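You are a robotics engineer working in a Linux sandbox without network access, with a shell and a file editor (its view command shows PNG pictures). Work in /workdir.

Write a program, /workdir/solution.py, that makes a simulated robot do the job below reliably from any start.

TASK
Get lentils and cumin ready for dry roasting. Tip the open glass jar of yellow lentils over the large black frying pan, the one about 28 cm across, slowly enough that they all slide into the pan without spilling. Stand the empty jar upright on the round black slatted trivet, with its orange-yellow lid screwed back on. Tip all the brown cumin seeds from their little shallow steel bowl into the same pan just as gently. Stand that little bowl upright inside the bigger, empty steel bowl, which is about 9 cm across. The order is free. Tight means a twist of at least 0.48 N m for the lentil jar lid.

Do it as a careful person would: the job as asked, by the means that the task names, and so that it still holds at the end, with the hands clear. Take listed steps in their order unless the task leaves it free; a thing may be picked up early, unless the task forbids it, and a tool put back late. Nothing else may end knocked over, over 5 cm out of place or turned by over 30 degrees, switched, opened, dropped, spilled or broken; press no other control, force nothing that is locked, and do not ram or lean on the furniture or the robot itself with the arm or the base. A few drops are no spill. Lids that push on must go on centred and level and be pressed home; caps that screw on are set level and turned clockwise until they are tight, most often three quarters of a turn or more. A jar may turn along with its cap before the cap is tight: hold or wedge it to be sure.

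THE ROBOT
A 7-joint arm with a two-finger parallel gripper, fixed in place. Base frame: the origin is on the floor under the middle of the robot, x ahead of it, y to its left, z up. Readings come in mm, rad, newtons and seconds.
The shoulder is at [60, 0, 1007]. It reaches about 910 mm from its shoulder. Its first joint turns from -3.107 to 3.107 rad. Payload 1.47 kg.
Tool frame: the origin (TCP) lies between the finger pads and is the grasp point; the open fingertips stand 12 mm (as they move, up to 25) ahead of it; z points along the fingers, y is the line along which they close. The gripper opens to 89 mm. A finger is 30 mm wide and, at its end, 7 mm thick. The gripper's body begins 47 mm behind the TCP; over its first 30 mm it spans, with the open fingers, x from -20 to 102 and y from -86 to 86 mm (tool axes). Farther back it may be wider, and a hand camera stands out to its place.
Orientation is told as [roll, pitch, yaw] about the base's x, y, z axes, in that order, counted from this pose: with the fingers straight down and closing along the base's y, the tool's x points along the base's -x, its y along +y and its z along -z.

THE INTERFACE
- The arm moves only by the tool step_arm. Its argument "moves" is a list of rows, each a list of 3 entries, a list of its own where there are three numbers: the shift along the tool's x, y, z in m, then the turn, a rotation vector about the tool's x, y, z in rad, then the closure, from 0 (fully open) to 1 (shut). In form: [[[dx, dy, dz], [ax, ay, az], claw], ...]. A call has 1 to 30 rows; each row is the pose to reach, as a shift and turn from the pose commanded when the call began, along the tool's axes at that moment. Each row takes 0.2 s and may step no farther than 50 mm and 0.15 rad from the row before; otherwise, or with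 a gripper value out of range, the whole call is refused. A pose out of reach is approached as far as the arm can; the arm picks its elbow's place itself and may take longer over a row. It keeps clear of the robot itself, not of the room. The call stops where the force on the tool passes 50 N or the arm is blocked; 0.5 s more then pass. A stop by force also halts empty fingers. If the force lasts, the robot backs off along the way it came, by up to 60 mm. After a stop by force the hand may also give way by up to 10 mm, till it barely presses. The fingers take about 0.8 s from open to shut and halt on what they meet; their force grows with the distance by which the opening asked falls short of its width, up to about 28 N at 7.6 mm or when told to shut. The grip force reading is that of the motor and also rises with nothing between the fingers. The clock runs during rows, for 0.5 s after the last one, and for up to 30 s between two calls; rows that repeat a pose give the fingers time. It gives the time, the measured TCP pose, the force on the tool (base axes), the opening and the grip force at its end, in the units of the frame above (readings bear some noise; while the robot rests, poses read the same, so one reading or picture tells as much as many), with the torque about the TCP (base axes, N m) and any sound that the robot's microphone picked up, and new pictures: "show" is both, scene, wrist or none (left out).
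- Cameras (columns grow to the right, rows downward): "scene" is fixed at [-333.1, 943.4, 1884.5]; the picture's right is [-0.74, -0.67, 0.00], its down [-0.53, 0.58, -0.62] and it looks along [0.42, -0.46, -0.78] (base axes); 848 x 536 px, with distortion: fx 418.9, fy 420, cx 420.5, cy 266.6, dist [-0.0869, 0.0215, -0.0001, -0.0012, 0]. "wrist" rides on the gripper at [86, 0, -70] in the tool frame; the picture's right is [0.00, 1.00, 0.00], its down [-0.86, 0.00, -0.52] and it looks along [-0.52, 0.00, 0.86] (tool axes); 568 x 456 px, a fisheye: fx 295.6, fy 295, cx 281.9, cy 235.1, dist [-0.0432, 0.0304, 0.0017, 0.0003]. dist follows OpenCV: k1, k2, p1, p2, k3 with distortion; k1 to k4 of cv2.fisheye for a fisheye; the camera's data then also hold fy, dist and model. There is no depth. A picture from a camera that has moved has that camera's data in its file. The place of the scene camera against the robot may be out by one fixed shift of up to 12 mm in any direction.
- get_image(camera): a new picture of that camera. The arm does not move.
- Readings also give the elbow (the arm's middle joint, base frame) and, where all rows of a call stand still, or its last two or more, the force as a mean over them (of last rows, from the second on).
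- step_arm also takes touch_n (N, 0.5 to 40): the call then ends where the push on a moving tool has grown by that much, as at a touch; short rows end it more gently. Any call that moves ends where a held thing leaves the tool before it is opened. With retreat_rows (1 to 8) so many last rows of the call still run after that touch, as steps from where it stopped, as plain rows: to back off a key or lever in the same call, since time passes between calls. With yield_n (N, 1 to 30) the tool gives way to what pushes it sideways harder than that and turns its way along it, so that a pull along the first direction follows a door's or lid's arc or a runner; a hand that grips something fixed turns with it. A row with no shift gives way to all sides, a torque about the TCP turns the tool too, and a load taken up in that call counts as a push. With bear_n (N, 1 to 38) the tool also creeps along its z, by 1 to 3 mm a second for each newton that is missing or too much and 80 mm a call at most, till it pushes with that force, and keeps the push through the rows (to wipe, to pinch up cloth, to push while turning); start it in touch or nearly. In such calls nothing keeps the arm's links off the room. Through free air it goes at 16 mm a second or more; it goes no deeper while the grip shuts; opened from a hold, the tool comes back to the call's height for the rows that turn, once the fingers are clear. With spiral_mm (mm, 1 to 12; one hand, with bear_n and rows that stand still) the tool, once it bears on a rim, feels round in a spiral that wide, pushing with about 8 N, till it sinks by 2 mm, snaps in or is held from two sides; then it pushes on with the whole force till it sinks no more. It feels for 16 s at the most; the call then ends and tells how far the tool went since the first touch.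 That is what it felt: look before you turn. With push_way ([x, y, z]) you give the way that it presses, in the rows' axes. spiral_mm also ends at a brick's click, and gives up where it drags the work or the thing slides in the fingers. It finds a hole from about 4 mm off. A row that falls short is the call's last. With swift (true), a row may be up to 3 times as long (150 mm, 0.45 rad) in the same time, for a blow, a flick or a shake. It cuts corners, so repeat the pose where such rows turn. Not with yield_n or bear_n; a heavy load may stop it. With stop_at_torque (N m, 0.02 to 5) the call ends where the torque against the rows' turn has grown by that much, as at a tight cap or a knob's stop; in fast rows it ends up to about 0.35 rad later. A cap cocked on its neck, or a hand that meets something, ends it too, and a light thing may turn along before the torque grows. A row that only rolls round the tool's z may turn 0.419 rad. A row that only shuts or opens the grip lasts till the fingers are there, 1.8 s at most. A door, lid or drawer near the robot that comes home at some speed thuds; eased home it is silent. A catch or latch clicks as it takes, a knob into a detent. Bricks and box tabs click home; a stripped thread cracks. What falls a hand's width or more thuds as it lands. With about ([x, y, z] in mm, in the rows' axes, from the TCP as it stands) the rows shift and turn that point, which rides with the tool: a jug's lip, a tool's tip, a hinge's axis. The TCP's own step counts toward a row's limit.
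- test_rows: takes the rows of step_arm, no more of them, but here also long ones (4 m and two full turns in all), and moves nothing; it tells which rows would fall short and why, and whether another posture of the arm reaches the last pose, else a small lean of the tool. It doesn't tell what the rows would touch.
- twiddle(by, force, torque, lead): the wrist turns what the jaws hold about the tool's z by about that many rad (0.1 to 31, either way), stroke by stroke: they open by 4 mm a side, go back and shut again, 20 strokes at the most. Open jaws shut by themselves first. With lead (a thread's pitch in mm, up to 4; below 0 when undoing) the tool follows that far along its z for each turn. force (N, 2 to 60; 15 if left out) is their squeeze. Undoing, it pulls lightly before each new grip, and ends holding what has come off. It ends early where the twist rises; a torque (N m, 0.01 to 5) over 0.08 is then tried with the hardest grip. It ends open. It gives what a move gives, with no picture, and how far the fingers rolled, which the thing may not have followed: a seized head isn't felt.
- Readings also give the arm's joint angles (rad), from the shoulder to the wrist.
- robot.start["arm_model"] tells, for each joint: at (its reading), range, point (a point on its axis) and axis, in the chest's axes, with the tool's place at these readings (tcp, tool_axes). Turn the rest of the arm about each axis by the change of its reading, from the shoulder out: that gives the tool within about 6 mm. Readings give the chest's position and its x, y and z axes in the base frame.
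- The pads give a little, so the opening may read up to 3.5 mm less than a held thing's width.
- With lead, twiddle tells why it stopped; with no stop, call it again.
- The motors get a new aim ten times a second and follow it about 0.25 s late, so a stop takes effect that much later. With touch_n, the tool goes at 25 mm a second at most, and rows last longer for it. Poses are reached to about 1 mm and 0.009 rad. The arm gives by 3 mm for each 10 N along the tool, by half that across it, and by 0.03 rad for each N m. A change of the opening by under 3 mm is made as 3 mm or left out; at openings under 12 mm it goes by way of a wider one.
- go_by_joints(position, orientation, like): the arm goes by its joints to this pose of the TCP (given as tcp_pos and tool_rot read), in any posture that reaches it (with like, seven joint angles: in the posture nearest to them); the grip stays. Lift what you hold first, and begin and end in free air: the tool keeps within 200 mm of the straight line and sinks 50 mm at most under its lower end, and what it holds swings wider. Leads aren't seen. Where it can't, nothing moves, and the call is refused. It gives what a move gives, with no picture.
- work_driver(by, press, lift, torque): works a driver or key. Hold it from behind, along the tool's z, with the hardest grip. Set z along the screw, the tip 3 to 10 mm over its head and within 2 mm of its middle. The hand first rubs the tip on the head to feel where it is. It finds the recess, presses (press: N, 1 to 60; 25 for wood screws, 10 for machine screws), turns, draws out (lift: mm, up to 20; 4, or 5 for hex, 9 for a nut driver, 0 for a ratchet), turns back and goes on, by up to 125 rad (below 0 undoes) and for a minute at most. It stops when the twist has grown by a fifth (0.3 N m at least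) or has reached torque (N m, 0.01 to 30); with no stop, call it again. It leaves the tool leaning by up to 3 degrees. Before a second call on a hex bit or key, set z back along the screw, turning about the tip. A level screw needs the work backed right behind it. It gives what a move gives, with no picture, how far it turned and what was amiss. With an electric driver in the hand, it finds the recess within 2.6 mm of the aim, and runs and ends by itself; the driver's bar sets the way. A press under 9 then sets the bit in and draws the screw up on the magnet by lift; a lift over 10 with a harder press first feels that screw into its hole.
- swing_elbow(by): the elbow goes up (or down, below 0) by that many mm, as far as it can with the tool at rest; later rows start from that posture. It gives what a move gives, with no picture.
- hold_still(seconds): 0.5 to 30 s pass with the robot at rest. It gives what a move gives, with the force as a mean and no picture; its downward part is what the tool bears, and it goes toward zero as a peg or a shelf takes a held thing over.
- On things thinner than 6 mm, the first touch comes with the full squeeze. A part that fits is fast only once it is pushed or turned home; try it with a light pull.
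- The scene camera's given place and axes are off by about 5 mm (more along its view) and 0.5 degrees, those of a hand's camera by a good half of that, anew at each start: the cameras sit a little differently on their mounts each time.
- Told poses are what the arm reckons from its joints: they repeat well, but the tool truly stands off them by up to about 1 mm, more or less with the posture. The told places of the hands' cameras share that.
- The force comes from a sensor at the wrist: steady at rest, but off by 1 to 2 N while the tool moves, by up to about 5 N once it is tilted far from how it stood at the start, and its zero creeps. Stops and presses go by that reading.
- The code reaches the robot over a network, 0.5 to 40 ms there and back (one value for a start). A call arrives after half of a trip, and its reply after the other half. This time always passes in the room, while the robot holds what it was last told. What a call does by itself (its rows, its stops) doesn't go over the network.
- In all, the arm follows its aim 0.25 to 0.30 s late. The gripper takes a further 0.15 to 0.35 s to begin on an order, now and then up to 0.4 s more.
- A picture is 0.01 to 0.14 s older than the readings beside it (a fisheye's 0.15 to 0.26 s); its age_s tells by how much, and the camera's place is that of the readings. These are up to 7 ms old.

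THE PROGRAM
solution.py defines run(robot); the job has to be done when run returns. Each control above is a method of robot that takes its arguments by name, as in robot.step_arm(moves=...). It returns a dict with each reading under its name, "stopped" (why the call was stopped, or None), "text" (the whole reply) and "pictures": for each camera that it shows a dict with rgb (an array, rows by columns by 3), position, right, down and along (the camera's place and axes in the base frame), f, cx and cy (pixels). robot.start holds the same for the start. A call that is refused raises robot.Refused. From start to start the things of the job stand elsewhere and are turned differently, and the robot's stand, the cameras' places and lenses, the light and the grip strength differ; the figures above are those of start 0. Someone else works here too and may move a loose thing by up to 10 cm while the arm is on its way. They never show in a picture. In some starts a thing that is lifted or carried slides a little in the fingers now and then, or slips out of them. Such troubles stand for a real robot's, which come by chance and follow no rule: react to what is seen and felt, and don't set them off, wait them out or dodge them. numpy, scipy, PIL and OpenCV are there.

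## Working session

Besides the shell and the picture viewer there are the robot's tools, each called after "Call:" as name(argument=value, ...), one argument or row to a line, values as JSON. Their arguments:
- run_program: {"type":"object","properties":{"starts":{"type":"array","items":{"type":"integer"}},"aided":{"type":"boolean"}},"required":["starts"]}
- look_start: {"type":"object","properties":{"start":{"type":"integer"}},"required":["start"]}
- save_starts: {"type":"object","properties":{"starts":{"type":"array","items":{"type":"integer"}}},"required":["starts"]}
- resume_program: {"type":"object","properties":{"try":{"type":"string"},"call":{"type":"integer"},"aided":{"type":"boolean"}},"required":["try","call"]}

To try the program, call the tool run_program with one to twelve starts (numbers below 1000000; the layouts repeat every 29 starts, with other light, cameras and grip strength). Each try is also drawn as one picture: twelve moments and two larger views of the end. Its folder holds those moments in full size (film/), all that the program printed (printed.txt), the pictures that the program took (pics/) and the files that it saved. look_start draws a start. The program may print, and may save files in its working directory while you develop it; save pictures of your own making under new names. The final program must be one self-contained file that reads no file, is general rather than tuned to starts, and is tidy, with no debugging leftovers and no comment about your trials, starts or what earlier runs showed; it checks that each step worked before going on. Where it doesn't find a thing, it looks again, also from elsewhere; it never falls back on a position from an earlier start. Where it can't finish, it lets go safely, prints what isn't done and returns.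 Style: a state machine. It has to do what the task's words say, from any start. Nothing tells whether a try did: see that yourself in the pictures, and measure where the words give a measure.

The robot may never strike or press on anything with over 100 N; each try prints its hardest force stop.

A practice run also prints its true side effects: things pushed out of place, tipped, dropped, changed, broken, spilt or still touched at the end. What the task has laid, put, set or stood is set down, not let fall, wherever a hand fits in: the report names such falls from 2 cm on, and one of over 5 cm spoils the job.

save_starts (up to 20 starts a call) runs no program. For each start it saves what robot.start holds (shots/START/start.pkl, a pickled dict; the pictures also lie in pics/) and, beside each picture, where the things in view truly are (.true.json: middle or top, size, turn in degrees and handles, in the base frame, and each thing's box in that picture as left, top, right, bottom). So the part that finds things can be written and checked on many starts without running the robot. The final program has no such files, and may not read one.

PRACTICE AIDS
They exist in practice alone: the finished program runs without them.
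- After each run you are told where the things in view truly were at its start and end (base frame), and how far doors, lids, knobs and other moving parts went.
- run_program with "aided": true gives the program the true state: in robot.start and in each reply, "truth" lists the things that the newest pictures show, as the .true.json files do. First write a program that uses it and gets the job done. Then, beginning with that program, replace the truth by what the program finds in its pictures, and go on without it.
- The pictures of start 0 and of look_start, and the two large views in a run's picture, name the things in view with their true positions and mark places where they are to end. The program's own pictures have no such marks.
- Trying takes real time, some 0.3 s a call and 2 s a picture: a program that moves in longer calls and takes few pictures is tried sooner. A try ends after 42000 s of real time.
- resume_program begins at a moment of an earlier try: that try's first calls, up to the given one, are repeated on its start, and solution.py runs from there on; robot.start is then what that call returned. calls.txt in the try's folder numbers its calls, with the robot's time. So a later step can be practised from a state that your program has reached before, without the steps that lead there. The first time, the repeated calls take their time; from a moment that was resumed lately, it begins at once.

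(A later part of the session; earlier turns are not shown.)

```bash
cd /workdir; python3 -c "
import pickle,json,numpy as np
for s in range(40):
    d=pickle.load(open(f'shots/{s}/start.pkl','rb'))
    t=json.load(open(f'shots/{s}/pics/000_scene.true.json'))['things']
    print(s,d['tcp_pos'],d['tool_rot'],d['chest position'],d['pictures']['scene']['position'],d['pictures']['scene']['along'],d['pictures']['scene']['f'], d['pictures']['scene']['rgb'].shape)
    for x in t: print('    ',x['name'],x['centre'],x['size'],x['yaw'],x['foot_top_z'],x.get('handles',''))
"
```

```text
0 [308.6, 84.7, 1300.9] [0.0, 0.0, 0.0] [0.0, 0.1, 1007.0] [-333.1  943.4 1884.5] [ 0.4165 -0.4608 -0.7837] 418.9 (536, 848, 3)
     lentil jar [518.0, 304.0, 976.0] [78.0, 78.0, 123.0] 55.0 [915.0, 1038.0] 
     frying pan [8.0, 699.0, 958.0] [456.0, 280.0, 86.0] 135.0 [915.0, 1001.0] [[-105.0, 811.0, 979.0]]
     trivet [660.0, 101.0, 924.0] [180.0, 180.0, 18.0] 138.0 [915.0, 933.0] 
     cumin bowl [337.0, 468.0, 926.0] [62.0, 62.0, 22.0] -135.0 [915.0, 937.0] 
     steel serving bowl [191.0, 390.0, 935.0] [88.0, 88.0, 40.0] 42.0 [915.0, 955.0] 
     lentil jar lid [332.0, 332.0, 922.0] [69.0, 68.0, 15.0] -45.0 [915.0, 930.0] 
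1 [221.5, 231.5, 1272.4] [0.002, 0.002, 0.002] [-0.0, 0.0, 1007.0] [ 240.7 -595.3 1909.8] [ 0.2195  0.5437 -0.8101] 544.3 (536, 848, 3)
     lentil jar [405.0, -38.0, 976.0] [78.0, 78.0, 123.0] -168.0 [915.0, 1038.0] 
     frying pan [500.0, 588.0, 958.0] [456.0, 280.0, 86.0] 90.0 [915.0, 1001.0] [[500.0, 747.0, 979.0]]
     trivet [507.0, -329.0, 924.0] [180.0, 180.0, 18.0] 40.0 [915.0, 933.0] 
     cumin bowl [512.0, -30.0, 926.0] [62.0, 62.0, 22.0] -145.0 [915.0, 937.0] 
     steel serving bowl [457.0, 210.0, 935.0] [88.0, 88.0, 40.0] 105.0 [915.0, 955.0] 
     lentil jar lid [470.0, 100.0, 922.0] [69.0, 68.0, 15.0] -90.0 [915.0, 930.0] 
2 [303.1, 101.7, 1271.0] [0.002, 0.002, 0.002] [0.0, 0.0, 1007.2] [ 965.2  173.6 1968.6] [-0.4788  0.0643 -0.8756] 449.0 (536, 848, 3)
     lentil jar [567.0, 352.0, 976.0] [78.0, 78.0, 123.0] -28.0 [915.0, 1038.0] 
     frying pan [8.0, 769.0, 958.0] [456.0, 280.0, 86.0] 135.0 [915.0, 1001.0] [[-105.0, 882.0, 979.0]]
     trivet [704.0, 108.0, 924.0] [180.0, 180.0, 18.0] 105.0 [915.0, 933.0] 
     cumin bowl [412.0, 480.0, 926.0] [62.0, 62.0, 22.0] -37.0 [915.0, 937.0] 
     steel serving bowl [232.0, 474.0, 935.0] [88.0, 88.0, 40.0] 163.0 [915.0, 955.0] 
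3 [154.1, 281.5, 1297.0] [-0.002, 0.0, 0.0] [-0.3, -0.1, 1006.9] [ 672.  -105.1 1991.9] [-0.3468  0.3228 -0.8806] 443.0 (536, 848, 3)
     lentil jar [377.0, 359.0, 976.0] [78.0, 78.0, 123.0] -60.0 [915.0, 1038.0] 
     frying pan [-62.0, 698.0, 958.0] [456.0, 280.0, 86.0] 135.0 [915.0, 1001.0] [[-175.0, 811.0, 979.0]]
     trivet [597.0, 99.0, 924.0] [180.0, 180.0, 18.0] -107.0 [915.0, 933.0] 
     cumin bowl [228.0, 534.0, 926.0] [62.0, 62.0, 22.0] 49.0 [915.0, 937.0] 
     steel serving bowl [120.0, 419.0, 935.0] [88.0, 88.0, 40.0] 73.0 [915.0, 955.0] 
     lentil jar lid [261.0, 332.0, 922.0] [69.0, 68.0, 15.0] -45.0 [915.0, 930.0] 
4 [318.7, 31.0, 1216.1] [0.0, 0.0, 0.0] [-0.1, 0.1, 1007.1] [ 546.9 -101.  1950.5] [-0.2507  0.4281 -0.8683] 506.5 (536, 848, 3)
     lentil jar [412.0, 263.0, 976.0] [78.0, 78.0, 123.0] -49.0 [915.0, 1038.0] 
     frying pan [-27.0, 734.0, 958.0] [456.0, 280.0, 86.0] 135.0 [915.0, 1001.0] [[-140.0, 847.0, 979.0]]
     trivet [570.0, 164.0, 924.0] [180.0, 180.0, 18.0] -125.0 [915.0, 933.0] 
     cumin bowl [350.0, 453.0, 926.0] [62.0, 62.0, 22.0] -154.0 [915.0, 937.0] 
     steel serving bowl [175.0, 437.0, 935.0] [88.0, 88.0, 40.0] 74.0 [915.0, 955.0] 
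     lentil jar lid [297.0, 368.0, 922.0] [69.0, 68.0, 15.0] -45.0 [915.0, 930.0] 
5 [-13.7, 391.2, 1215.7] [-0.002, 0.002, 0.0] [-0.0, -0.1, 1007.1] [-360.3 1247.8 2167.1] [ 0.3693 -0.5135 -0.7746] 544.8 (536, 848, 3)
     lentil jar [470.0, 391.0, 976.0] [78.0, 78.0, 123.0] 64.0 [915.0, 1038.0] 
     frying pan [9.0, 769.0, 958.0] [456.0, 280.0, 86.0] 135.0 [915.0, 1001.0] [[-104.0, 882.0, 979.0]]
     trivet [677.0, 132.0, 924.0] [180.0, 180.0, 18.0] -107.0 [915.0, 933.0] 
     cumin bowl [395.0, 474.0, 926.0] [62.0, 62.0, 22.0] 96.0 [915.0, 937.0] 
     steel serving bowl [291.0, 567.0, 935.0] [88.0, 88.0, 40.0] 127.0 [915.0, 955.0] 
6 [384.1, 252.5, 1216.1] [0.001, -0.002, 0.002] [-0.0, 0.1, 1007.1] [ 986.8 -217.2 1707.8] [-0.5544  0.3889 -0.7358] 492.5 (536, 848, 3)
     lentil jar [402.0, 274.0, 976.0] [78.0, 78.0, 123.0] 153.0 [915.0, 1038.0] 
     frying pan [8.0, 769.0, 958.0] [456.0, 280.0, 86.0] 135.0 [915.0, 1001.0] [[-105.0, 882.0, 979.0]]
     trivet [677.0, 84.0, 924.0] [180.0, 180.0, 18.0] 172.0 [915.0, 933.0] 
     cumin bowl [398.0, 526.0, 926.0] [62.0, 62.0, 22.0] -81.0 [915.0, 937.0] 
     steel serving bowl [210.0, 504.0, 935.0] [88.0, 88.0, 40.0] 94.0 [915.0, 955.0] 
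     lentil jar lid [332.0, 403.0, 922.0] [69.0, 68.0, 15.0] -45.0 [915.0, 930.0] 
     garam masala cup [649.0, 436.0, 937.0] [60.0, 58.0, 36.0] -45.0 [919.0, 955.0] 
7 [390.6, -25.6, 1216.0] [0.0, 0.0, 0.0] [0.1, -0.1, 1006.9] [  680.7 -1007.9  1998.4] [-0.2058  0.6497 -0.7318] 613.3 (536, 848, 3)
     lentil jar [423.0, -92.0, 976.0] [78.0, 78.0, 123.0] 60.0 [915.0, 1038.0] 
     frying pan [500.0, 538.0, 958.0] [456.0, 280.0, 86.0] 90.0 [915.0, 1001.0] [[500.0, 697.0, 979.0]]
     trivet [488.0, -381.0, 924.0] [180.0, 180.0, 18.0] -138.0 [915.0, 933.0] 
     cumin bowl [593.0, 90.0, 926.0] [62.0, 62.0, 22.0] 97.0 [915.0, 937.0] 
     steel serving bowl [495.0, 200.0, 935.0] [88.0, 88.0, 40.0] -16.0 [915.0, 955.0] 
     lentil jar lid [470.0, 50.0, 922.0] [69.0, 68.0, 15.0] -90.0 [915.0, 930.0] 
     quarter teaspoon [710.0, 79.0, 916.0] [103.0, 17.0, 9.0] -158.0 [907.0, 925.0] [[710.0, 79.0, 920.0]]
8 [-0.6, 391.5, 1216.0] [0.0, 0.0, 0.002] [-0.0, -0.0, 1007.0] [ 807.6 -231.  1655.8] [-0.4936  0.5232 -0.6947] 544.6 (536, 848, 3)
     lentil jar [367.0, 288.0, 976.0] [78.0, 78.0, 123.0] 76.0 [915.0, 1038.0] 
     frying pan [-27.0, 734.0, 958.0] [456.0, 280.0, 86.0] 135.0 [915.0, 1001.0] [[-140.0, 847.0, 979.0]]
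     trivet [545.0, 162.0, 924.0] [180.0, 180.0, 18.0] -102.0 [915.0, 933.0] 
     cumin bowl [245.0, 553.0, 926.0] [62.0, 62.0, 22.0] 123.0 [915.0, 937.0] 
     steel serving bowl [186.0, 422.0, 935.0] [88.0, 88.0, 40.0] 25.0 [915.0, 955.0] 
     lentil jar lid [297.0, 368.0, 922.0] [69.0, 68.0, 15.0] -45.0 [915.0, 930.0] 
9 [49.8, 400.5, 1216.2] [0.002, -0.002, 0.0] [-0.1, -0.2, 1007.1] [ 956.8  -96.7 1649.7] [-0.6094  0.3629 -0.705 ] 500.2 (536, 848, 3)
     lentil jar [484.0, 343.0, 976.0] [78.0, 78.0, 123.0] -59.0 [915.0, 1038.0] 
     frying pan [8.0, 769.0, 958.0] [456.0, 280.0, 86.0] 135.0 [915.0, 1001.0] [[-105.0, 882.0, 979.0]]
     trivet [596.0, 190.0, 924.0] [180.0, 180.0, 18.0] -174.0 [915.0, 933.0] 
     cumin bowl [263.0, 615.0, 926.0] [62.0, 62.0, 22.0] 145.0 [915.0, 937.0] 
     steel serving bowl [191.0, 531.0, 935.0] [88.0, 88.0, 40.0] 116.0 [915.0, 955.0] 
     lentil jar lid [332.0, 403.0, 922.0] [69.0, 68.0, 15.0] -45.0 [915.0, 930.0] 
10 [-8.3, 391.4, 1216.0] [0.0, 0.0, 0.0] [-0.1, 0.1, 1006.9] [1009.2   96.1 1819.1] [-0.5872  0.1069 -0.8024] 470.1 (536, 848, 3)
     lentil jar [346.0, 250.0, 976.0] [78.0, 78.0, 123.0] -20.0 [915.0, 1038.0] 
     frying pan [-27.0, 734.0, 958.0] [456.0, 280.0, 86.0] 135.0 [915.0, 1001.0] [[-140.0, 847.0, 979.0]]
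     trivet [641.0, 99.0, 924.0] [180.0, 180.0, 18.0] -118.0 [915.0, 933.0] 
     cumin bowl [431.0, 383.0, 926.0] [62.0, 62.0, 22.0] -159.0 [915.0, 937.0] 
     steel serving bowl [225.0, 549.0, 935.0] [88.0, 88.0, 40.0] 129.0 [915.0, 955.0] 
     lentil jar lid [297.0, 368.0, 922.0] [69.0, 68.0, 15.0] -45.0 [915.0, 930.0] 
11 [294.8, -126.5, 1301.4] [0.0, 0.0, 0.0] [-0.1, 0.1, 1007.0] [ 529.9 -417.  2012.9] [-0.1608  0.3894 -0.9069] 432.0 (536, 848, 3)
     lentil jar [482.0, -19.0, 976.0] [78.0, 78.0, 123.0] -101.0 [915.0, 1038.0] 
     frying pan [450.0, 588.0, 958.0] [456.0, 280.0, 86.0] 90.0 [915.0, 1001.0] [[450.0, 747.0, 979.0]]
     trivet [483.0, -272.0, 924.0] [180.0, 180.0, 18.0] 45.0 [915.0, 933.0] 
     cumin bowl [562.0, 163.0, 926.0] [62.0, 62.0, 22.0] -87.0 [915.0, 937.0] 
     steel serving bowl [422.0, 209.0, 935.0] [88.0, 88.0, 40.0] 167.0 [915.0, 955.0] 
12 [386.7, 62.1, 1215.9] [0.0, 0.0, 0.002] [-0.2, -0.0, 1007.0] [1060.4  204.6 1634.3] [-0.7058  0.1117 -0.6995] 537.1 (536, 848, 3)
     lentil jar [464.0, 415.0, 976.0] [78.0, 78.0, 123.0] -46.0 [915.0, 1038.0] 
     frying pan [-27.0, 805.0, 958.0] [456.0, 280.0, 86.0] 135.0 [915.0, 1001.0] [[-140.0, 917.0, 979.0]]
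     trivet [561.0, 246.0, 924.0] [180.0, 180.0, 18.0] 172.0 [915.0, 933.0] 
     cumin bowl [282.0, 552.0, 926.0] [62.0, 62.0, 22.0] 139.0 [915.0, 937.0] 
     steel serving bowl [190.0, 492.0, 935.0] [88.0, 88.0, 40.0] 12.0 [915.0, 955.0] 
13 [144.3, 285.9, 1308.0] [0.0, -0.002, 0.002] [-0.2, -0.2, 1007.1] [ 683.2 -352.6 1686.9] [-0.3314  0.6487 -0.6851] 605.7 (536, 848, 3)
     lentil jar [448.0, 296.0, 976.0] [78.0, 78.0, 123.0] -33.0 [915.0, 1038.0] 
     frying pan [-27.0, 734.0, 958.0] [456.0, 280.0, 86.0] 135.0 [915.0, 1001.0] [[-140.0, 847.0, 979.0]]
     trivet [566.0, 133.0, 924.0] [180.0, 180.0, 18.0] 66.0 [915.0, 933.0] 
     cumin bowl [246.0, 540.0, 926.0] [62.0, 62.0, 22.0] -99.0 [915.0, 937.0] 
     steel serving bowl [179.0, 449.0, 935.0] [88.0, 88.0, 40.0] -130.0 [915.0, 955.0] 
     lentil jar lid [297.0, 368.0, 922.0] [69.0, 68.0, 15.0] -45.0 [915.0, 930.0] 
14 [357.4, 261.1, 1216.2] [0.003, -0.002, -0.002] [-0.2, 0.1, 1007.0] [1260.2 -311.7 2000.8] [-0.5862  0.3553 -0.7281] 602.8 (536, 848, 3)
     lentil jar [555.0, 366.0, 976.0] [78.0, 78.0, 123.0] -9.0 [915.0, 1038.0] 
     frying pan [44.0, 734.0, 958.0] [456.0, 280.0, 86.0] 135.0 [915.0, 1001.0] [[-69.0, 847.0, 979.0]]
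     trivet [721.0, 36.0, 924.0] [180.0, 180.0, 18.0] -111.0 [915.0, 933.0] 
     cumin bowl [449.0, 465.0, 926.0] [62.0, 62.0, 22.0] 0.0 [915.0, 937.0] 
     steel serving bowl [239.0, 447.0, 935.0] [88.0, 88.0, 40.0] -39.0 [915.0, 955.0] 
     lentil jar lid [368.0, 368.0, 922.0] [69.0, 68.0, 15.0] -45.0 [915.0, 930.0] 
15 [121.8, 371.8, 1216.6] [0.0, -0.004, 0.005] [-0.3, 0.0, 1006.9] [1090.2  176.9 1679.5] [-0.6811  0.0972 -0.7257] 520.8 (536, 848, 3)
     lentil jar [496.0, 330.0, 976.0] [78.0, 78.0, 123.0] 69.0 [915.0, 1038.0] 
     frying pan [8.0, 769.0, 958.0] [456.0, 280.0, 86.0] 135.0 [915.0, 1001.0] [[-105.0, 882.0, 979.0]]
     trivet [629.0, 190.0, 924.0] [180.0, 180.0, 18.0] -30.0 [915.0, 933.0] 
     cumin bowl [191.0, 471.0, 926.0] [62.0, 62.0, 22.0] -83.0 [915.0, 937.0] 
     steel serving bowl [253.0, 577.0, 935.0] [88.0, 88.0, 40.0] 25.0 [915.0, 955.0] 
     lentil jar lid [332.0, 403.0, 922.0] [69.0, 68.0, 15.0] -45.0 [915.0, 930.0] 
16 [373.5, 57.0, 1280.6] [0.002, 0.0, -0.002] [0.0, -0.0, 1007.1] [-112.3 1088.8 1885.1] [ 0.2759 -0.5657 -0.777 ] 437.9 (536, 848, 3)
     lentil jar [444.0, 468.0, 976.0] [78.0, 78.0, 123.0] -126.0 [915.0, 1038.0] 
     frying pan [44.0, 734.0, 958.0] [456.0, 280.0, 86.0] 135.0 [915.0, 1001.0] [[-69.0, 847.0, 979.0]]
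     trivet [692.0, 68.0, 924.0] [180.0, 180.0, 18.0] 159.0 [915.0, 933.0] 
     cumin bowl [336.0, 540.0, 926.0] [62.0, 62.0, 22.0] 38.0 [915.0, 937.0] 
     steel serving bowl [265.0, 415.0, 935.0] [88.0, 88.0, 40.0] -46.0 [915.0, 955.0] 
17 [11.3, 358.2, 1245.7] [-0.002, 0.0, -0.002] [-0.2, -0.3, 1007.0] [ 782.3 -357.4 1715.9] [-0.3677  0.6139 -0.6985] 569.0 (536, 848, 3)
     lentil jar [450.0, 353.0, 976.0] [78.0, 78.0, 123.0] 67.0 [915.0, 1038.0] 
     frying pan [-27.0, 734.0, 958.0] [456.0, 280.0, 86.0] 135.0 [915.0, 1001.0] [[-140.0, 847.0, 979.0]]
     trivet [642.0, 119.0, 924.0] [180.0, 180.0, 18.0] 0.0 [915.0, 933.0] 
     cumin bowl [306.0, 500.0, 926.0] [62.0, 62.0, 22.0] 55.0 [915.0, 937.0] 
     steel serving bowl [149.0, 459.0, 935.0] [88.0, 88.0, 40.0] -22.0 [915.0, 955.0] 
     lentil jar lid [297.0, 368.0, 922.0] [69.0, 68.0, 15.0] -45.0 [915.0, 930.0] 
18 [343.3, 188.4, 1248.1] [0.0, 0.0, 0.002] [-0.1, -0.1, 1007.0] [-319.8 1188.  2161. ] [ 0.3253 -0.539  -0.777 ] 569.9 (536, 848, 3)
     lentil jar [447.0, 289.0, 976.0] [78.0, 78.0, 123.0] -167.0 [915.0, 1038.0] 
     frying pan [-27.0, 663.0, 958.0] [456.0, 280.0, 86.0] 135.0 [915.0, 1001.0] [[-140.0, 776.0, 979.0]]
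     trivet [614.0, 69.0, 924.0] [180.0, 180.0, 18.0] 127.0 [915.0, 933.0] 
     cumin bowl [292.0, 455.0, 926.0] [62.0, 62.0, 22.0] -113.0 [915.0, 937.0] 
     steel serving bowl [161.0, 366.0, 935.0] [88.0, 88.0, 40.0] -170.0 [915.0, 955.0] 
     lentil jar lid [297.0, 297.0, 922.0] [69.0, 68.0, 15.0] -45.0 [915.0, 930.0] 
     garam masala cup [614.0, 330.0, 937.0] [60.0, 58.0, 36.0] -45.0 [919.0, 955.0] 
19 [309.9, 82.6, 1301.4] [0.002, 0.0, -0.002] [0.0, 0.3, 1007.0] [ 635.9 -828.7 2205. ] [-0.1994  0.5178 -0.8319] 567.0 (536, 848, 3)
     lentil jar [398.0, -69.0, 976.0] [78.0, 78.0, 123.0] -175.0 [915.0, 1038.0] 
     frying pan [450.0, 538.0, 958.0] [456.0, 280.0, 86.0] 90.0 [915.0, 1001.0] [[450.0, 697.0, 979.0]]
     trivet [458.0, -403.0, 924.0] [180.0, 180.0, 18.0] -103.0 [915.0, 933.0] 
     cumin bowl [552.0, 86.0, 926.0] [62.0, 62.0, 22.0] 53.0 [915.0, 937.0] 
     steel serving bowl [432.0, 240.0, 935.0] [88.0, 88.0, 40.0] 99.0 [915.0, 955.0] 
     lentil jar lid [420.0, 50.0, 922.0] [69.0, 68.0, 15.0] -90.0 [915.0, 930.0] 
20 [311.9, 72.9, 1291.6] [-0.002, 0.002, -0.002] [-0.2, 0.0, 1007.0] [ 687.3 -209.5 1855. ] [-0.2752  0.5416 -0.7943] 540.8 (536, 848, 3)
     lentil jar [479.0, 399.0, 976.0] [78.0, 78.0, 123.0] -55.0 [915.0, 1038.0] 
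     frying pan [8.0, 769.0, 958.0] [456.0, 280.0, 86.0] 135.0 [915.0, 1001.0] [[-105.0, 882.0, 979.0]]
     trivet [617.0, 162.0, 924.0] [180.0, 180.0, 18.0] -100.0 [915.0, 933.0] 
     cumin bowl [341.0, 538.0, 926.0] [62.0, 62.0, 22.0] 157.0 [915.0, 937.0] 
     steel serving bowl [213.0, 499.0, 935.0] [88.0, 88.0, 40.0] -5.0 [915.0, 955.0] 
21 [277.9, 159.0, 1282.1] [-0.002, 0.002, 0.002] [0.1, -0.0, 1007.1] [ 850.7   27.9 1753.6] [-0.5727  0.257  -0.7784] 483.0 (536, 848, 3)
     lentil jar [359.0, 440.0, 976.0] [78.0, 78.0, 123.0] 143.0 [915.0, 1038.0] 
     frying pan [-62.0, 769.0, 958.0] [456.0, 280.0, 86.0] 135.0 [915.0, 1001.0] [[-175.0, 882.0, 979.0]]
     trivet [543.0, 215.0, 924.0] [180.0, 180.0, 18.0] 50.0 [915.0, 933.0] 
     cumin bowl [279.0, 537.0, 926.0] [62.0, 62.0, 22.0] 102.0 [915.0, 937.0] 
     steel serving bowl [148.0, 472.0, 935.0] [88.0, 88.0, 40.0] 115.0 [915.0, 955.0] 
     lentil jar lid [261.0, 403.0, 922.0] [69.0, 68.0, 15.0] -45.0 [915.0, 930.0] 
22 [141.7, 287.3, 1269.2] [0.002, 0.0, 0.002] [-0.2, 0.1, 1007.1] [ 969.1 -310.  1774.2] [-0.4895  0.4391 -0.7534] 471.6 (536, 848, 3)
     lentil jar [446.0, 246.0, 976.0] [78.0, 78.0, 123.0] 133.0 [915.0, 1038.0] 
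     frying pan [8.0, 699.0, 958.0] [456.0, 280.0, 86.0] 135.0 [915.0, 1001.0] [[-105.0, 811.0, 979.0]]
     trivet [722.0, 17.0, 924.0] [180.0, 180.0, 18.0] 87.0 [915.0, 933.0] 
     cumin bowl [339.0, 479.0, 926.0] [62.0, 62.0, 22.0] -137.0 [915.0, 937.0] 
     steel serving bowl [211.0, 381.0, 935.0] [88.0, 88.0, 40.0] 46.0 [915.0, 955.0] 
     lentil jar lid [332.0, 332.0, 922.0] [69.0, 68.0, 15.0] -45.0 [915.0, 930.0] 
23 [25.9, 390.6, 1215.7] [0.0, -0.002, 0.0] [-0.0, -0.0, 1007.0] [ 673.    46.6 1947.5] [-0.3935  0.2245 -0.8915] 445.0 (536, 848, 3)
     lentil jar [333.0, 257.0, 976.0] [78.0, 78.0, 123.0] -17.0 [915.0, 1038.0] 
     frying pan [-27.0, 734.0, 958.0] [456.0, 280.0, 86.0] 135.0 [915.0, 1001.0] [[-140.0, 847.0, 979.0]]
     trivet [558.0, 159.0, 924.0] [180.0, 180.0, 18.0] -141.0 [915.0, 933.0] 
     cumin bowl [377.0, 435.0, 926.0] [62.0, 62.0, 22.0] -133.0 [915.0, 937.0] 
     steel serving bowl [201.0, 530.0, 935.0] [88.0, 88.0, 40.0] 179.0 [915.0, 955.0] 
     lentil jar lid [297.0, 368.0, 922.0] [69.0, 68.0, 15.0] -45.0 [915.0, 930.0] 
24 [229.2, 317.3, 1271.7] [0.0, 0.0, 0.002] [0.1, -0.0, 1006.9] [1260.1 -248.6 1827.7] [-0.6801  0.3458 -0.6464] 667.9 (536, 848, 3)
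     lentil jar [460.0, 352.0, 976.0] [78.0, 78.0, 123.0] 47.0 [915.0, 1038.0] 
     frying pan [8.0, 699.0, 958.0] [456.0, 280.0, 86.0] 135.0 [915.0, 1001.0] [[-105.0, 811.0, 979.0]]
     trivet [609.0, 100.0, 924.0] [180.0, 180.0, 18.0] 148.0 [915.0, 933.0] 
     cumin bowl [380.0, 460.0, 926.0] [62.0, 62.0, 22.0] -152.0 [915.0, 937.0] 
     steel serving bowl [235.0, 499.0, 935.0] [88.0, 88.0, 40.0] 160.0 [915.0, 955.0] 
     lentil jar lid [332.0, 332.0, 922.0] [69.0, 68.0, 15.0] -45.0 [915.0, 930.0] 
25 [171.9, 393.5, 1215.4] [0.0, 0.0, 0.0] [0.1, 0.1, 1007.0] [ 793.4  159.3 1925.6] [-0.4714  0.1197 -0.8738] 448.9 (536, 848, 3)
     lentil jar [455.0, 364.0, 976.0] [78.0, 78.0, 123.0] -138.0 [915.0, 1038.0] 
     frying pan [-62.0, 769.0, 958.0] [456.0, 280.0, 86.0] 135.0 [915.0, 1001.0] [[-175.0, 882.0, 979.0]]
     trivet [554.0, 197.0, 924.0] [180.0, 180.0, 18.0] -110.0 [915.0, 933.0] 
     cumin bowl [236.0, 515.0, 926.0] [62.0, 62.0, 22.0] -111.0 [915.0, 937.0] 
     steel serving bowl [143.0, 452.0, 935.0] [88.0, 88.0, 40.0] -39.0 [915.0, 955.0] 
     lentil jar lid [261.0, 403.0, 922.0] [69.0, 68.0, 15.0] -45.0 [915.0, 930.0] 
     dried chilli [288.0, 667.0, 922.0] [62.0, 18.0, 6.0] -31.0 [919.0, 925.0] 
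     quarter teaspoon [411.0, 594.0, 916.0] [103.0, 17.0, 9.0] -113.0 [907.0, 925.0] [[411.0, 593.0, 920.0]]
     measuring teaspoon [453.0, 565.0, 917.0] [118.0, 27.0, 14.0] -107.0 [902.0, 931.0] [[451.0, 559.0, 922.0]]
     chilli plate [300.0, 704.0, 923.0] [144.0, 140.0, 15.0] -45.0 [915.0, 930.0] 
     dried chilli [331.0, 698.0, 922.0] [56.0, 17.0, 5.0] 73.0 [919.0, 924.0] 
26 [-15.0, 396.5, 1216.8] [0.002, 0.002, -0.002] [-0.0, -0.0, 1007.1] [ 392.6 -345.9 1949.2] [-0.0488  0.5567 -0.8293] 594.3 (536, 848, 3)
     lentil jar [404.0, 390.0, 976.0] [78.0, 78.0, 123.0] -109.0 [915.0, 1038.0] 
     frying pan [-62.0, 769.0, 958.0] [456.0, 280.0, 86.0] 135.0 [915.0, 1001.0] [[-175.0, 882.0, 979.0]]
     trivet [629.0, 64.0, 924.0] [180.0, 180.0, 18.0] -28.0 [915.0, 933.0] 
     cumin bowl [311.0, 499.0, 926.0] [62.0, 62.0, 22.0] 53.0 [915.0, 937.0] 
     steel serving bowl [102.0, 488.0, 935.0] [88.0, 88.0, 40.0] 96.0 [915.0, 955.0] 
     lentil jar lid [262.0, 403.0, 922.0] [69.0, 68.0, 15.0] -45.0 [915.0, 930.0] 
27 [-20.5, 391.0, 1239.5] [0.0, 0.0, 0.0] [-0.0, -0.1, 1006.9] [-109.8 1158.6 1907.2] [ 0.1871 -0.6107 -0.7695] 452.0 (536, 848, 3)
     lentil jar [378.0, 474.0, 976.0] [78.0, 78.0, 123.0] -54.0 [915.0, 1038.0] 
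     frying pan [-62.0, 769.0, 958.0] [456.0, 280.0, 86.0] 135.0 [915.0, 1001.0] [[-175.0, 882.0, 979.0]]
     trivet [636.0, 94.0, 924.0] [180.0, 180.0, 18.0] 57.0 [915.0, 933.0] 
     cumin bowl [230.0, 586.0, 926.0] [62.0, 62.0, 22.0] 44.0 [915.0, 937.0] 
     steel serving bowl [111.0, 483.0, 935.0] [88.0, 88.0, 40.0] -142.0 [915.0, 955.0] 
     lentil jar lid [262.0, 403.0, 922.0] [69.0, 68.0, 15.0] -45.0 [915.0, 930.0] 
28 [347.7, 261.9, 1215.1] [0.0, 0.002, 0.002] [0.0, -0.1, 1007.0] [-150.7  978.  1966.8] [ 0.2258 -0.499  -0.8366] 427.7 (536, 848, 3)
     lentil jar [320.0, 230.0, 976.0] [78.0, 78.0, 123.0] -44.0 [915.0, 1038.0] 
     frying pan [-62.0, 698.0, 958.0] [456.0, 280.0, 86.0] 135.0 [915.0, 1001.0] [[-175.0, 811.0, 979.0]]
     trivet [587.0, 44.0, 924.0] [180.0, 180.0, 18.0] 150.0 [915.0, 933.0] 
     cumin bowl [286.0, 468.0, 926.0] [62.0, 62.0, 22.0] -140.0 [915.0, 937.0] 
     steel serving bowl [189.0, 408.0, 935.0] [88.0, 88.0, 40.0] -64.0 [915.0, 955.0] 
     lentil jar lid [261.0, 332.0, 922.0] [69.0, 68.0, 15.0] -45.0 [915.0, 930.0] 
     garam masala cup [579.0, 366.0, 937.0] [60.0, 58.0, 36.0] -45.0 [919.0, 955.0] 
     measuring teaspoon [453.0, 494.0, 917.0] [118.0, 27.0, 14.0] -107.0 [902.0, 931.0] [[451.0, 488.0, 922.0]]
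     ground coriander cup [576.0, 430.0, 937.0] [60.0, 58.0, 36.0] -45.0 [919.0, 955.0] 
     quarter teaspoon [411.0, 523.0, 916.0] [103.0, 17.0, 9.0] -113.0 [907.0, 925.0] [[411.0, 522.0, 920.0]]
     salt cup [635.0, 336.0, 937.0] [60.0, 58.0, 36.0] -45.0 [919.0, 955.0] 
     spare spice cup [633.0, 400.0, 937.0] [60.0, 58.0, 36.0] -45.0 [919.0, 955.0] 
     round spice box [633.0, 400.0, 943.0] [200.0, 200.0, 56.0] -45.0 [915.0, 971.0] 
     peppercorns cup [630.0, 464.0, 937.0] [60.0, 58.0, 36.0] -45.0 [919.0, 955.0] 
29 [238.4, 275.8, 1275.3] [0.0, 0.002, 0.0] [0.0, 0.1, 1006.9] [ 927.7  -36.6 1826.3] [-0.5319  0.2336 -0.8139] 459.3 (536, 848, 3)
     lentil jar [518.0, 304.0, 976.0] [78.0, 78.0, 123.0] 55.0 [915.0, 1038.0] 
     frying pan [8.0, 699.0, 958.0] [456.0, 280.0, 86.0] 135.0 [915.0, 1001.0] [[-105.0, 811.0, 979.0]]
     trivet [660.0, 101.0, 924.0] [180.0, 180.0, 18.0] 138.0 [915.0, 933.0] 
     cumin bowl [337.0, 468.0, 926.0] [62.0, 62.0, 22.0] -135.0 [915.0, 937.0] 
     steel serving bowl [191.0, 390.0, 935.0] [88.0, 88.0, 40.0] 42.0 [915.0, 955.0] 
     lentil jar lid [332.0, 332.0, 922.0] [69.0, 68.0, 15.0] -45.0 [915.0, 930.0] 
30 [348.2, -177.8, 1268.6] [-0.002, -0.002, 0.0] [0.1, -0.1, 1006.8] [ 701.2 -418.2 2012.3] [-0.2661  0.3332 -0.9045] 449.5 (536, 848, 3)
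     lentil jar [405.0, -38.0, 976.0] [78.0, 78.0, 123.0] -168.0 [915.0, 1038.0] 
     frying pan [500.0, 588.0, 958.0] [456.0, 280.0, 86.0] 90.0 [915.0, 1001.0] [[500.0, 747.0, 979.0]]
     trivet [507.0, -329.0, 924.0] [180.0, 180.0, 18.0] 40.0 [915.0, 933.0] 
     cumin bowl [512.0, -30.0, 926.0] [62.0, 62.0, 22.0] -145.0 [915.0, 937.0] 
     steel serving bowl [457.0, 210.0, 935.0] [88.0, 88.0, 40.0] 105.0 [915.0, 955.0] 
31 [318.3, 37.4, 1314.3] [0.002, -0.004, 0.0] [0.1, -0.1, 1006.9] [ 843.2  -23.1 2008.9] [-0.4057  0.2378 -0.8825] 423.3 (536, 848, 3)
     lentil jar [567.0, 352.0, 976.0] [78.0, 78.0, 123.0] -28.0 [915.0, 1038.0] 
     frying pan [8.0, 769.0, 958.0] [456.0, 280.0, 86.0] 135.0 [915.0, 1001.0] [[-105.0, 882.0, 979.0]]
     trivet [704.0, 108.0, 924.0] [180.0, 180.0, 18.0] 105.0 [915.0, 933.0] 
     cumin bowl [412.0, 480.0, 926.0] [62.0, 62.0, 22.0] -37.0 [915.0, 937.0] 
     steel serving bowl [232.0, 474.0, 935.0] [88.0, 88.0, 40.0] 163.0 [915.0, 955.0] 
32 [141.2, 287.7, 1263.4] [0.0, 0.0, 0.0] [0.0, -0.1, 1007.2] [1182.8 -216.2 1980.1] [-0.6204  0.302  -0.7238] 624.8 (536, 848, 3)
     lentil jar [377.0, 359.0, 976.0] [78.0, 78.0, 123.0] -60.0 [915.0, 1038.0] 
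     frying pan [-62.0, 698.0, 958.0] [456.0, 280.0, 86.0] 135.0 [915.0, 1001.0] [[-175.0, 811.0, 979.0]]
     trivet [597.0, 99.0, 924.0] [180.0, 180.0, 18.0] -107.0 [915.0, 933.0] 
     cumin bowl [228.0, 534.0, 926.0] [62.0, 62.0, 22.0] 49.0 [915.0, 937.0] 
     steel serving bowl [120.0, 419.0, 935.0] [88.0, 88.0, 40.0] 73.0 [915.0, 955.0] 
     lentil jar lid [261.0, 332.0, 922.0] [69.0, 68.0, 15.0] -45.0 [915.0, 930.0] 
33 [210.2, 241.3, 1315.3] [0.0, -0.002, 0.002] [0.1, 0.1, 1007.1] [ 841.5 -220.3 1651.8] [-0.5255  0.5013 -0.6874] 543.9 (536, 848, 3)
     lentil jar [412.0, 263.0, 976.0] [78.0, 78.0, 123.0] -49.0 [915.0, 1038.0] 
     frying pan [-27.0, 734.0, 958.0] [456.0, 280.0, 86.0] 135.0 [915.0, 1001.0] [[-140.0, 847.0, 979.0]]
     trivet [570.0, 164.0, 924.0] [180.0, 180.0, 18.0] -125.0 [915.0, 933.0] 
     cumin bowl [350.0, 453.0, 926.0] [62.0, 62.0, 22.0] -154.0 [915.0, 937.0] 
     steel serving bowl [175.0, 437.0, 935.0] [88.0, 88.0, 40.0] 74.0 [915.0, 955.0] 
     lentil jar lid [297.0, 368.0, 922.0] [69.0, 68.0, 15.0] -45.0 [915.0, 930.0] 
34 [77.7, 384.4, 1216.9] [0.003, 0.0, -0.002] [-0.0, 0.1, 1007.1] [ 691.5 -498.9 2154.3] [-0.1716  0.5889 -0.7898] 667.9 (536, 848, 3)
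     lentil jar [470.0, 391.0, 976.0] [78.0, 78.0, 123.0] 64.0 [915.0, 1038.0] 
     frying pan [8.0, 769.0, 958.0] [456.0, 280.0, 86.0] 135.0 [915.0, 1001.0] [[-105.0, 882.0, 979.0]]
     trivet [677.0, 132.0, 924.0] [180.0, 180.0, 18.0] -107.0 [915.0, 933.0] 
     cumin bowl [395.0, 475.0, 926.0] [62.0, 62.0, 22.0] 96.0 [915.0, 937.0] 
     steel serving bowl [291.0, 567.0, 935.0] [88.0, 88.0, 40.0] 127.0 [915.0, 955.0] 
     lentil jar lid [332.0, 403.0, 922.0] [69.0, 68.0, 15.0] -45.0 [915.0, 930.0] 
35 [-7.2, 391.6, 1258.9] [0.0, 0.0, 0.002] [-0.0, 0.1, 1007.0] [ 655.3 -141.7 2014. ] [-0.2403  0.4105 -0.8796] 467.5 (536, 848, 3)
     lentil jar [402.0, 274.0, 976.0] [78.0, 78.0, 123.0] 153.0 [915.0, 1038.0] 
     frying pan [8.0, 769.0, 958.0] [456.0, 280.0, 86.0] 135.0 [915.0, 1001.0] [[-105.0, 882.0, 979.0]]
     trivet [677.0, 84.0, 924.0] [180.0, 180.0, 18.0] 172.0 [915.0, 933.0] 
     cumin bowl [398.0, 526.0, 926.0] [62.0, 62.0, 22.0] -81.0 [915.0, 937.0] 
     steel serving bowl [210.0, 504.0, 935.0] [88.0, 88.0, 40.0] 94.0 [915.0, 955.0] 
36 [320.2, -14.6, 1290.0] [0.0, 0.0, 0.0] [0.0, 0.0, 1007.0] [ 724.1 -560.2 1940.9] [-0.2926  0.4075 -0.8651] 459.6 (536, 848, 3)
     lentil jar [423.0, -92.0, 976.0] [78.0, 78.0, 123.0] 60.0 [915.0, 1038.0] 
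     frying pan [500.0, 538.0, 958.0] [456.0, 280.0, 86.0] 90.0 [915.0, 1001.0] [[500.0, 697.0, 979.0]]
     trivet [488.0, -381.0, 924.0] [180.0, 180.0, 18.0] -138.0 [915.0, 933.0] 
     cumin bowl [593.0, 90.0, 926.0] [62.0, 62.0, 22.0] 97.0 [915.0, 937.0] 
     steel serving bowl [495.0, 200.0, 935.0] [88.0, 88.0, 40.0] -16.0 [915.0, 955.0] 
     lentil jar lid [470.0, 50.0, 922.0] [69.0, 68.0, 15.0] -90.0 [915.0, 930.0] 
37 [304.1, 100.6, 1315.8] [-0.002, 0.0, 0.002] [-0.2, -0.2, 1007.0] [-272.6 1056.4 1880.4] [ 0.3508 -0.5087 -0.7862] 443.3 (536, 848, 3)
     lentil jar [367.0, 288.0, 976.0] [78.0, 78.0, 123.0] 76.0 [915.0, 1038.0] 
     frying pan [-27.0, 734.0, 958.0] [456.0, 280.0, 86.0] 135.0 [915.0, 1001.0] [[-140.0, 847.0, 979.0]]
     trivet [545.0, 162.0, 924.0] [180.0, 180.0, 18.0] -102.0 [915.0, 933.0] 
     cumin bowl [244.0, 553.0, 926.0] [62.0, 62.0, 22.0] 123.0 [915.0, 937.0] 
     steel serving bowl [186.0, 422.0, 935.0] [88.0, 88.0, 40.0] 25.0 [915.0, 955.0] 
38 [311.8, 236.8, 1241.5] [0.0, 0.0, 0.0] [-0.1, -0.1, 1007.1] [ 897.6  239.1 1905.5] [-0.5     0.0459 -0.8648] 479.0 (536, 848, 3)
     lentil jar [484.0, 343.0, 976.0] [78.0, 78.0, 123.0] -59.0 [915.0, 1038.0] 
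     frying pan [9.0, 769.0, 958.0] [456.0, 280.0, 86.0] 135.0 [915.0, 1001.0] [[-104.0, 882.0, 979.0]]
     trivet [596.0, 190.0, 924.0] [180.0, 180.0, 18.0] -174.0 [915.0, 933.0] 
     cumin bowl [263.0, 615.0, 926.0] [62.0, 62.0, 22.0] 145.0 [915.0, 937.0] 
     steel serving bowl [192.0, 531.0, 935.0] [88.0, 88.0, 40.0] 116.0 [915.0, 955.0] 
     lentil jar lid [332.0, 403.0, 922.0] [69.0, 68.0, 15.0] -45.0 [915.0, 930.0] 
39 [256.1, 338.0, 1240.1] [0.002, -0.004, -0.004] [-0.0, -0.2, 1007.1] [ 571.8 -473.3 1724.9] [-0.1531  0.7169 -0.6802] 661.9 (536, 848, 3)
     lentil jar [346.0, 250.0, 976.0] [78.0, 78.0, 123.0] -20.0 [915.0, 1038.0] 
     frying pan [-27.0, 734.0, 958.0] [456.0, 280.0, 86.0] 135.0 [915.0, 1001.0] [[-140.0, 847.0, 979.0]]
     trivet [641.0, 99.0, 924.0] [180.0, 180.0, 18.0] -118.0 [915.0, 933.0] 
     cumin bowl [430.0, 383.0, 926.0] [62.0, 62.0, 22.0] -159.0 [915.0, 937.0] 
     steel serving bowl [225.0, 549.0, 935.0] [88.0, 88.0, 40.0] 130.0 [915.0, 955.0] 
     lentil jar lid [297.0, 368.0, 922.0] [69.0, 68.0, 15.0] -45.0 [915.0, 930.0] 
     quarter teaspoon [446.0, 558.0, 916.0] [103.0, 17.0, 9.0] -113.0 [907.0, 925.0] [[446.0, 557.0, 920.0]]
     dried chilli [324.0, 632.0, 922.0] [62.0, 18.0, 6.0] -31.0 [919.0, 925.0] 
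     measuring teaspoon [489.0, 529.0, 917.0] [118.0, 27.0, 14.0] -107.0 [902.0, 931.0] [[487.0, 524.0, 922.0]]
```

```bash
cd /workdir; mkdir -p dev view; cat > dev/mont.py <<'E'
import sys,cv2,numpy as np
def mont(files,out,cols,scale=1.0):
    ims=[cv2.imread(f) for f in files]
    ims=[cv2.resize(i,None,fx=scale,fy=scale,interpolation=cv2.INTER_AREA if scale<1 else cv2.INTER_CUBIC) for i in ims]
    h=max(i.shape[0] for i in ims);w=max(i.shape[1] for i in ims)
    rows=(len(ims)+cols-1)//cols
    M=np.zeros((rows*h,cols*w,3),np.uint8)
    for k,i in enumerate(ims):
        M[k//cols*h:k//cols*h+i.shape[0],k%cols*w:k%cols*w+i.shape[1]]=i
    cv2.imwrite(out,M)
if __name__=='__main__':
    mont(sys.argv[4:],sys.argv[1],int(sys.argv[2]),float(sys.argv[3]))
E
python3 dev/mont.py view/a.png 2 1 shots/{1,2,3,7}/pics/000_scene.png; python3 dev/mont.py view/b.png 3 1 shots/{1,2,3,4,7,9}/pics/000_wrist.png
```

```text
(no output)
```

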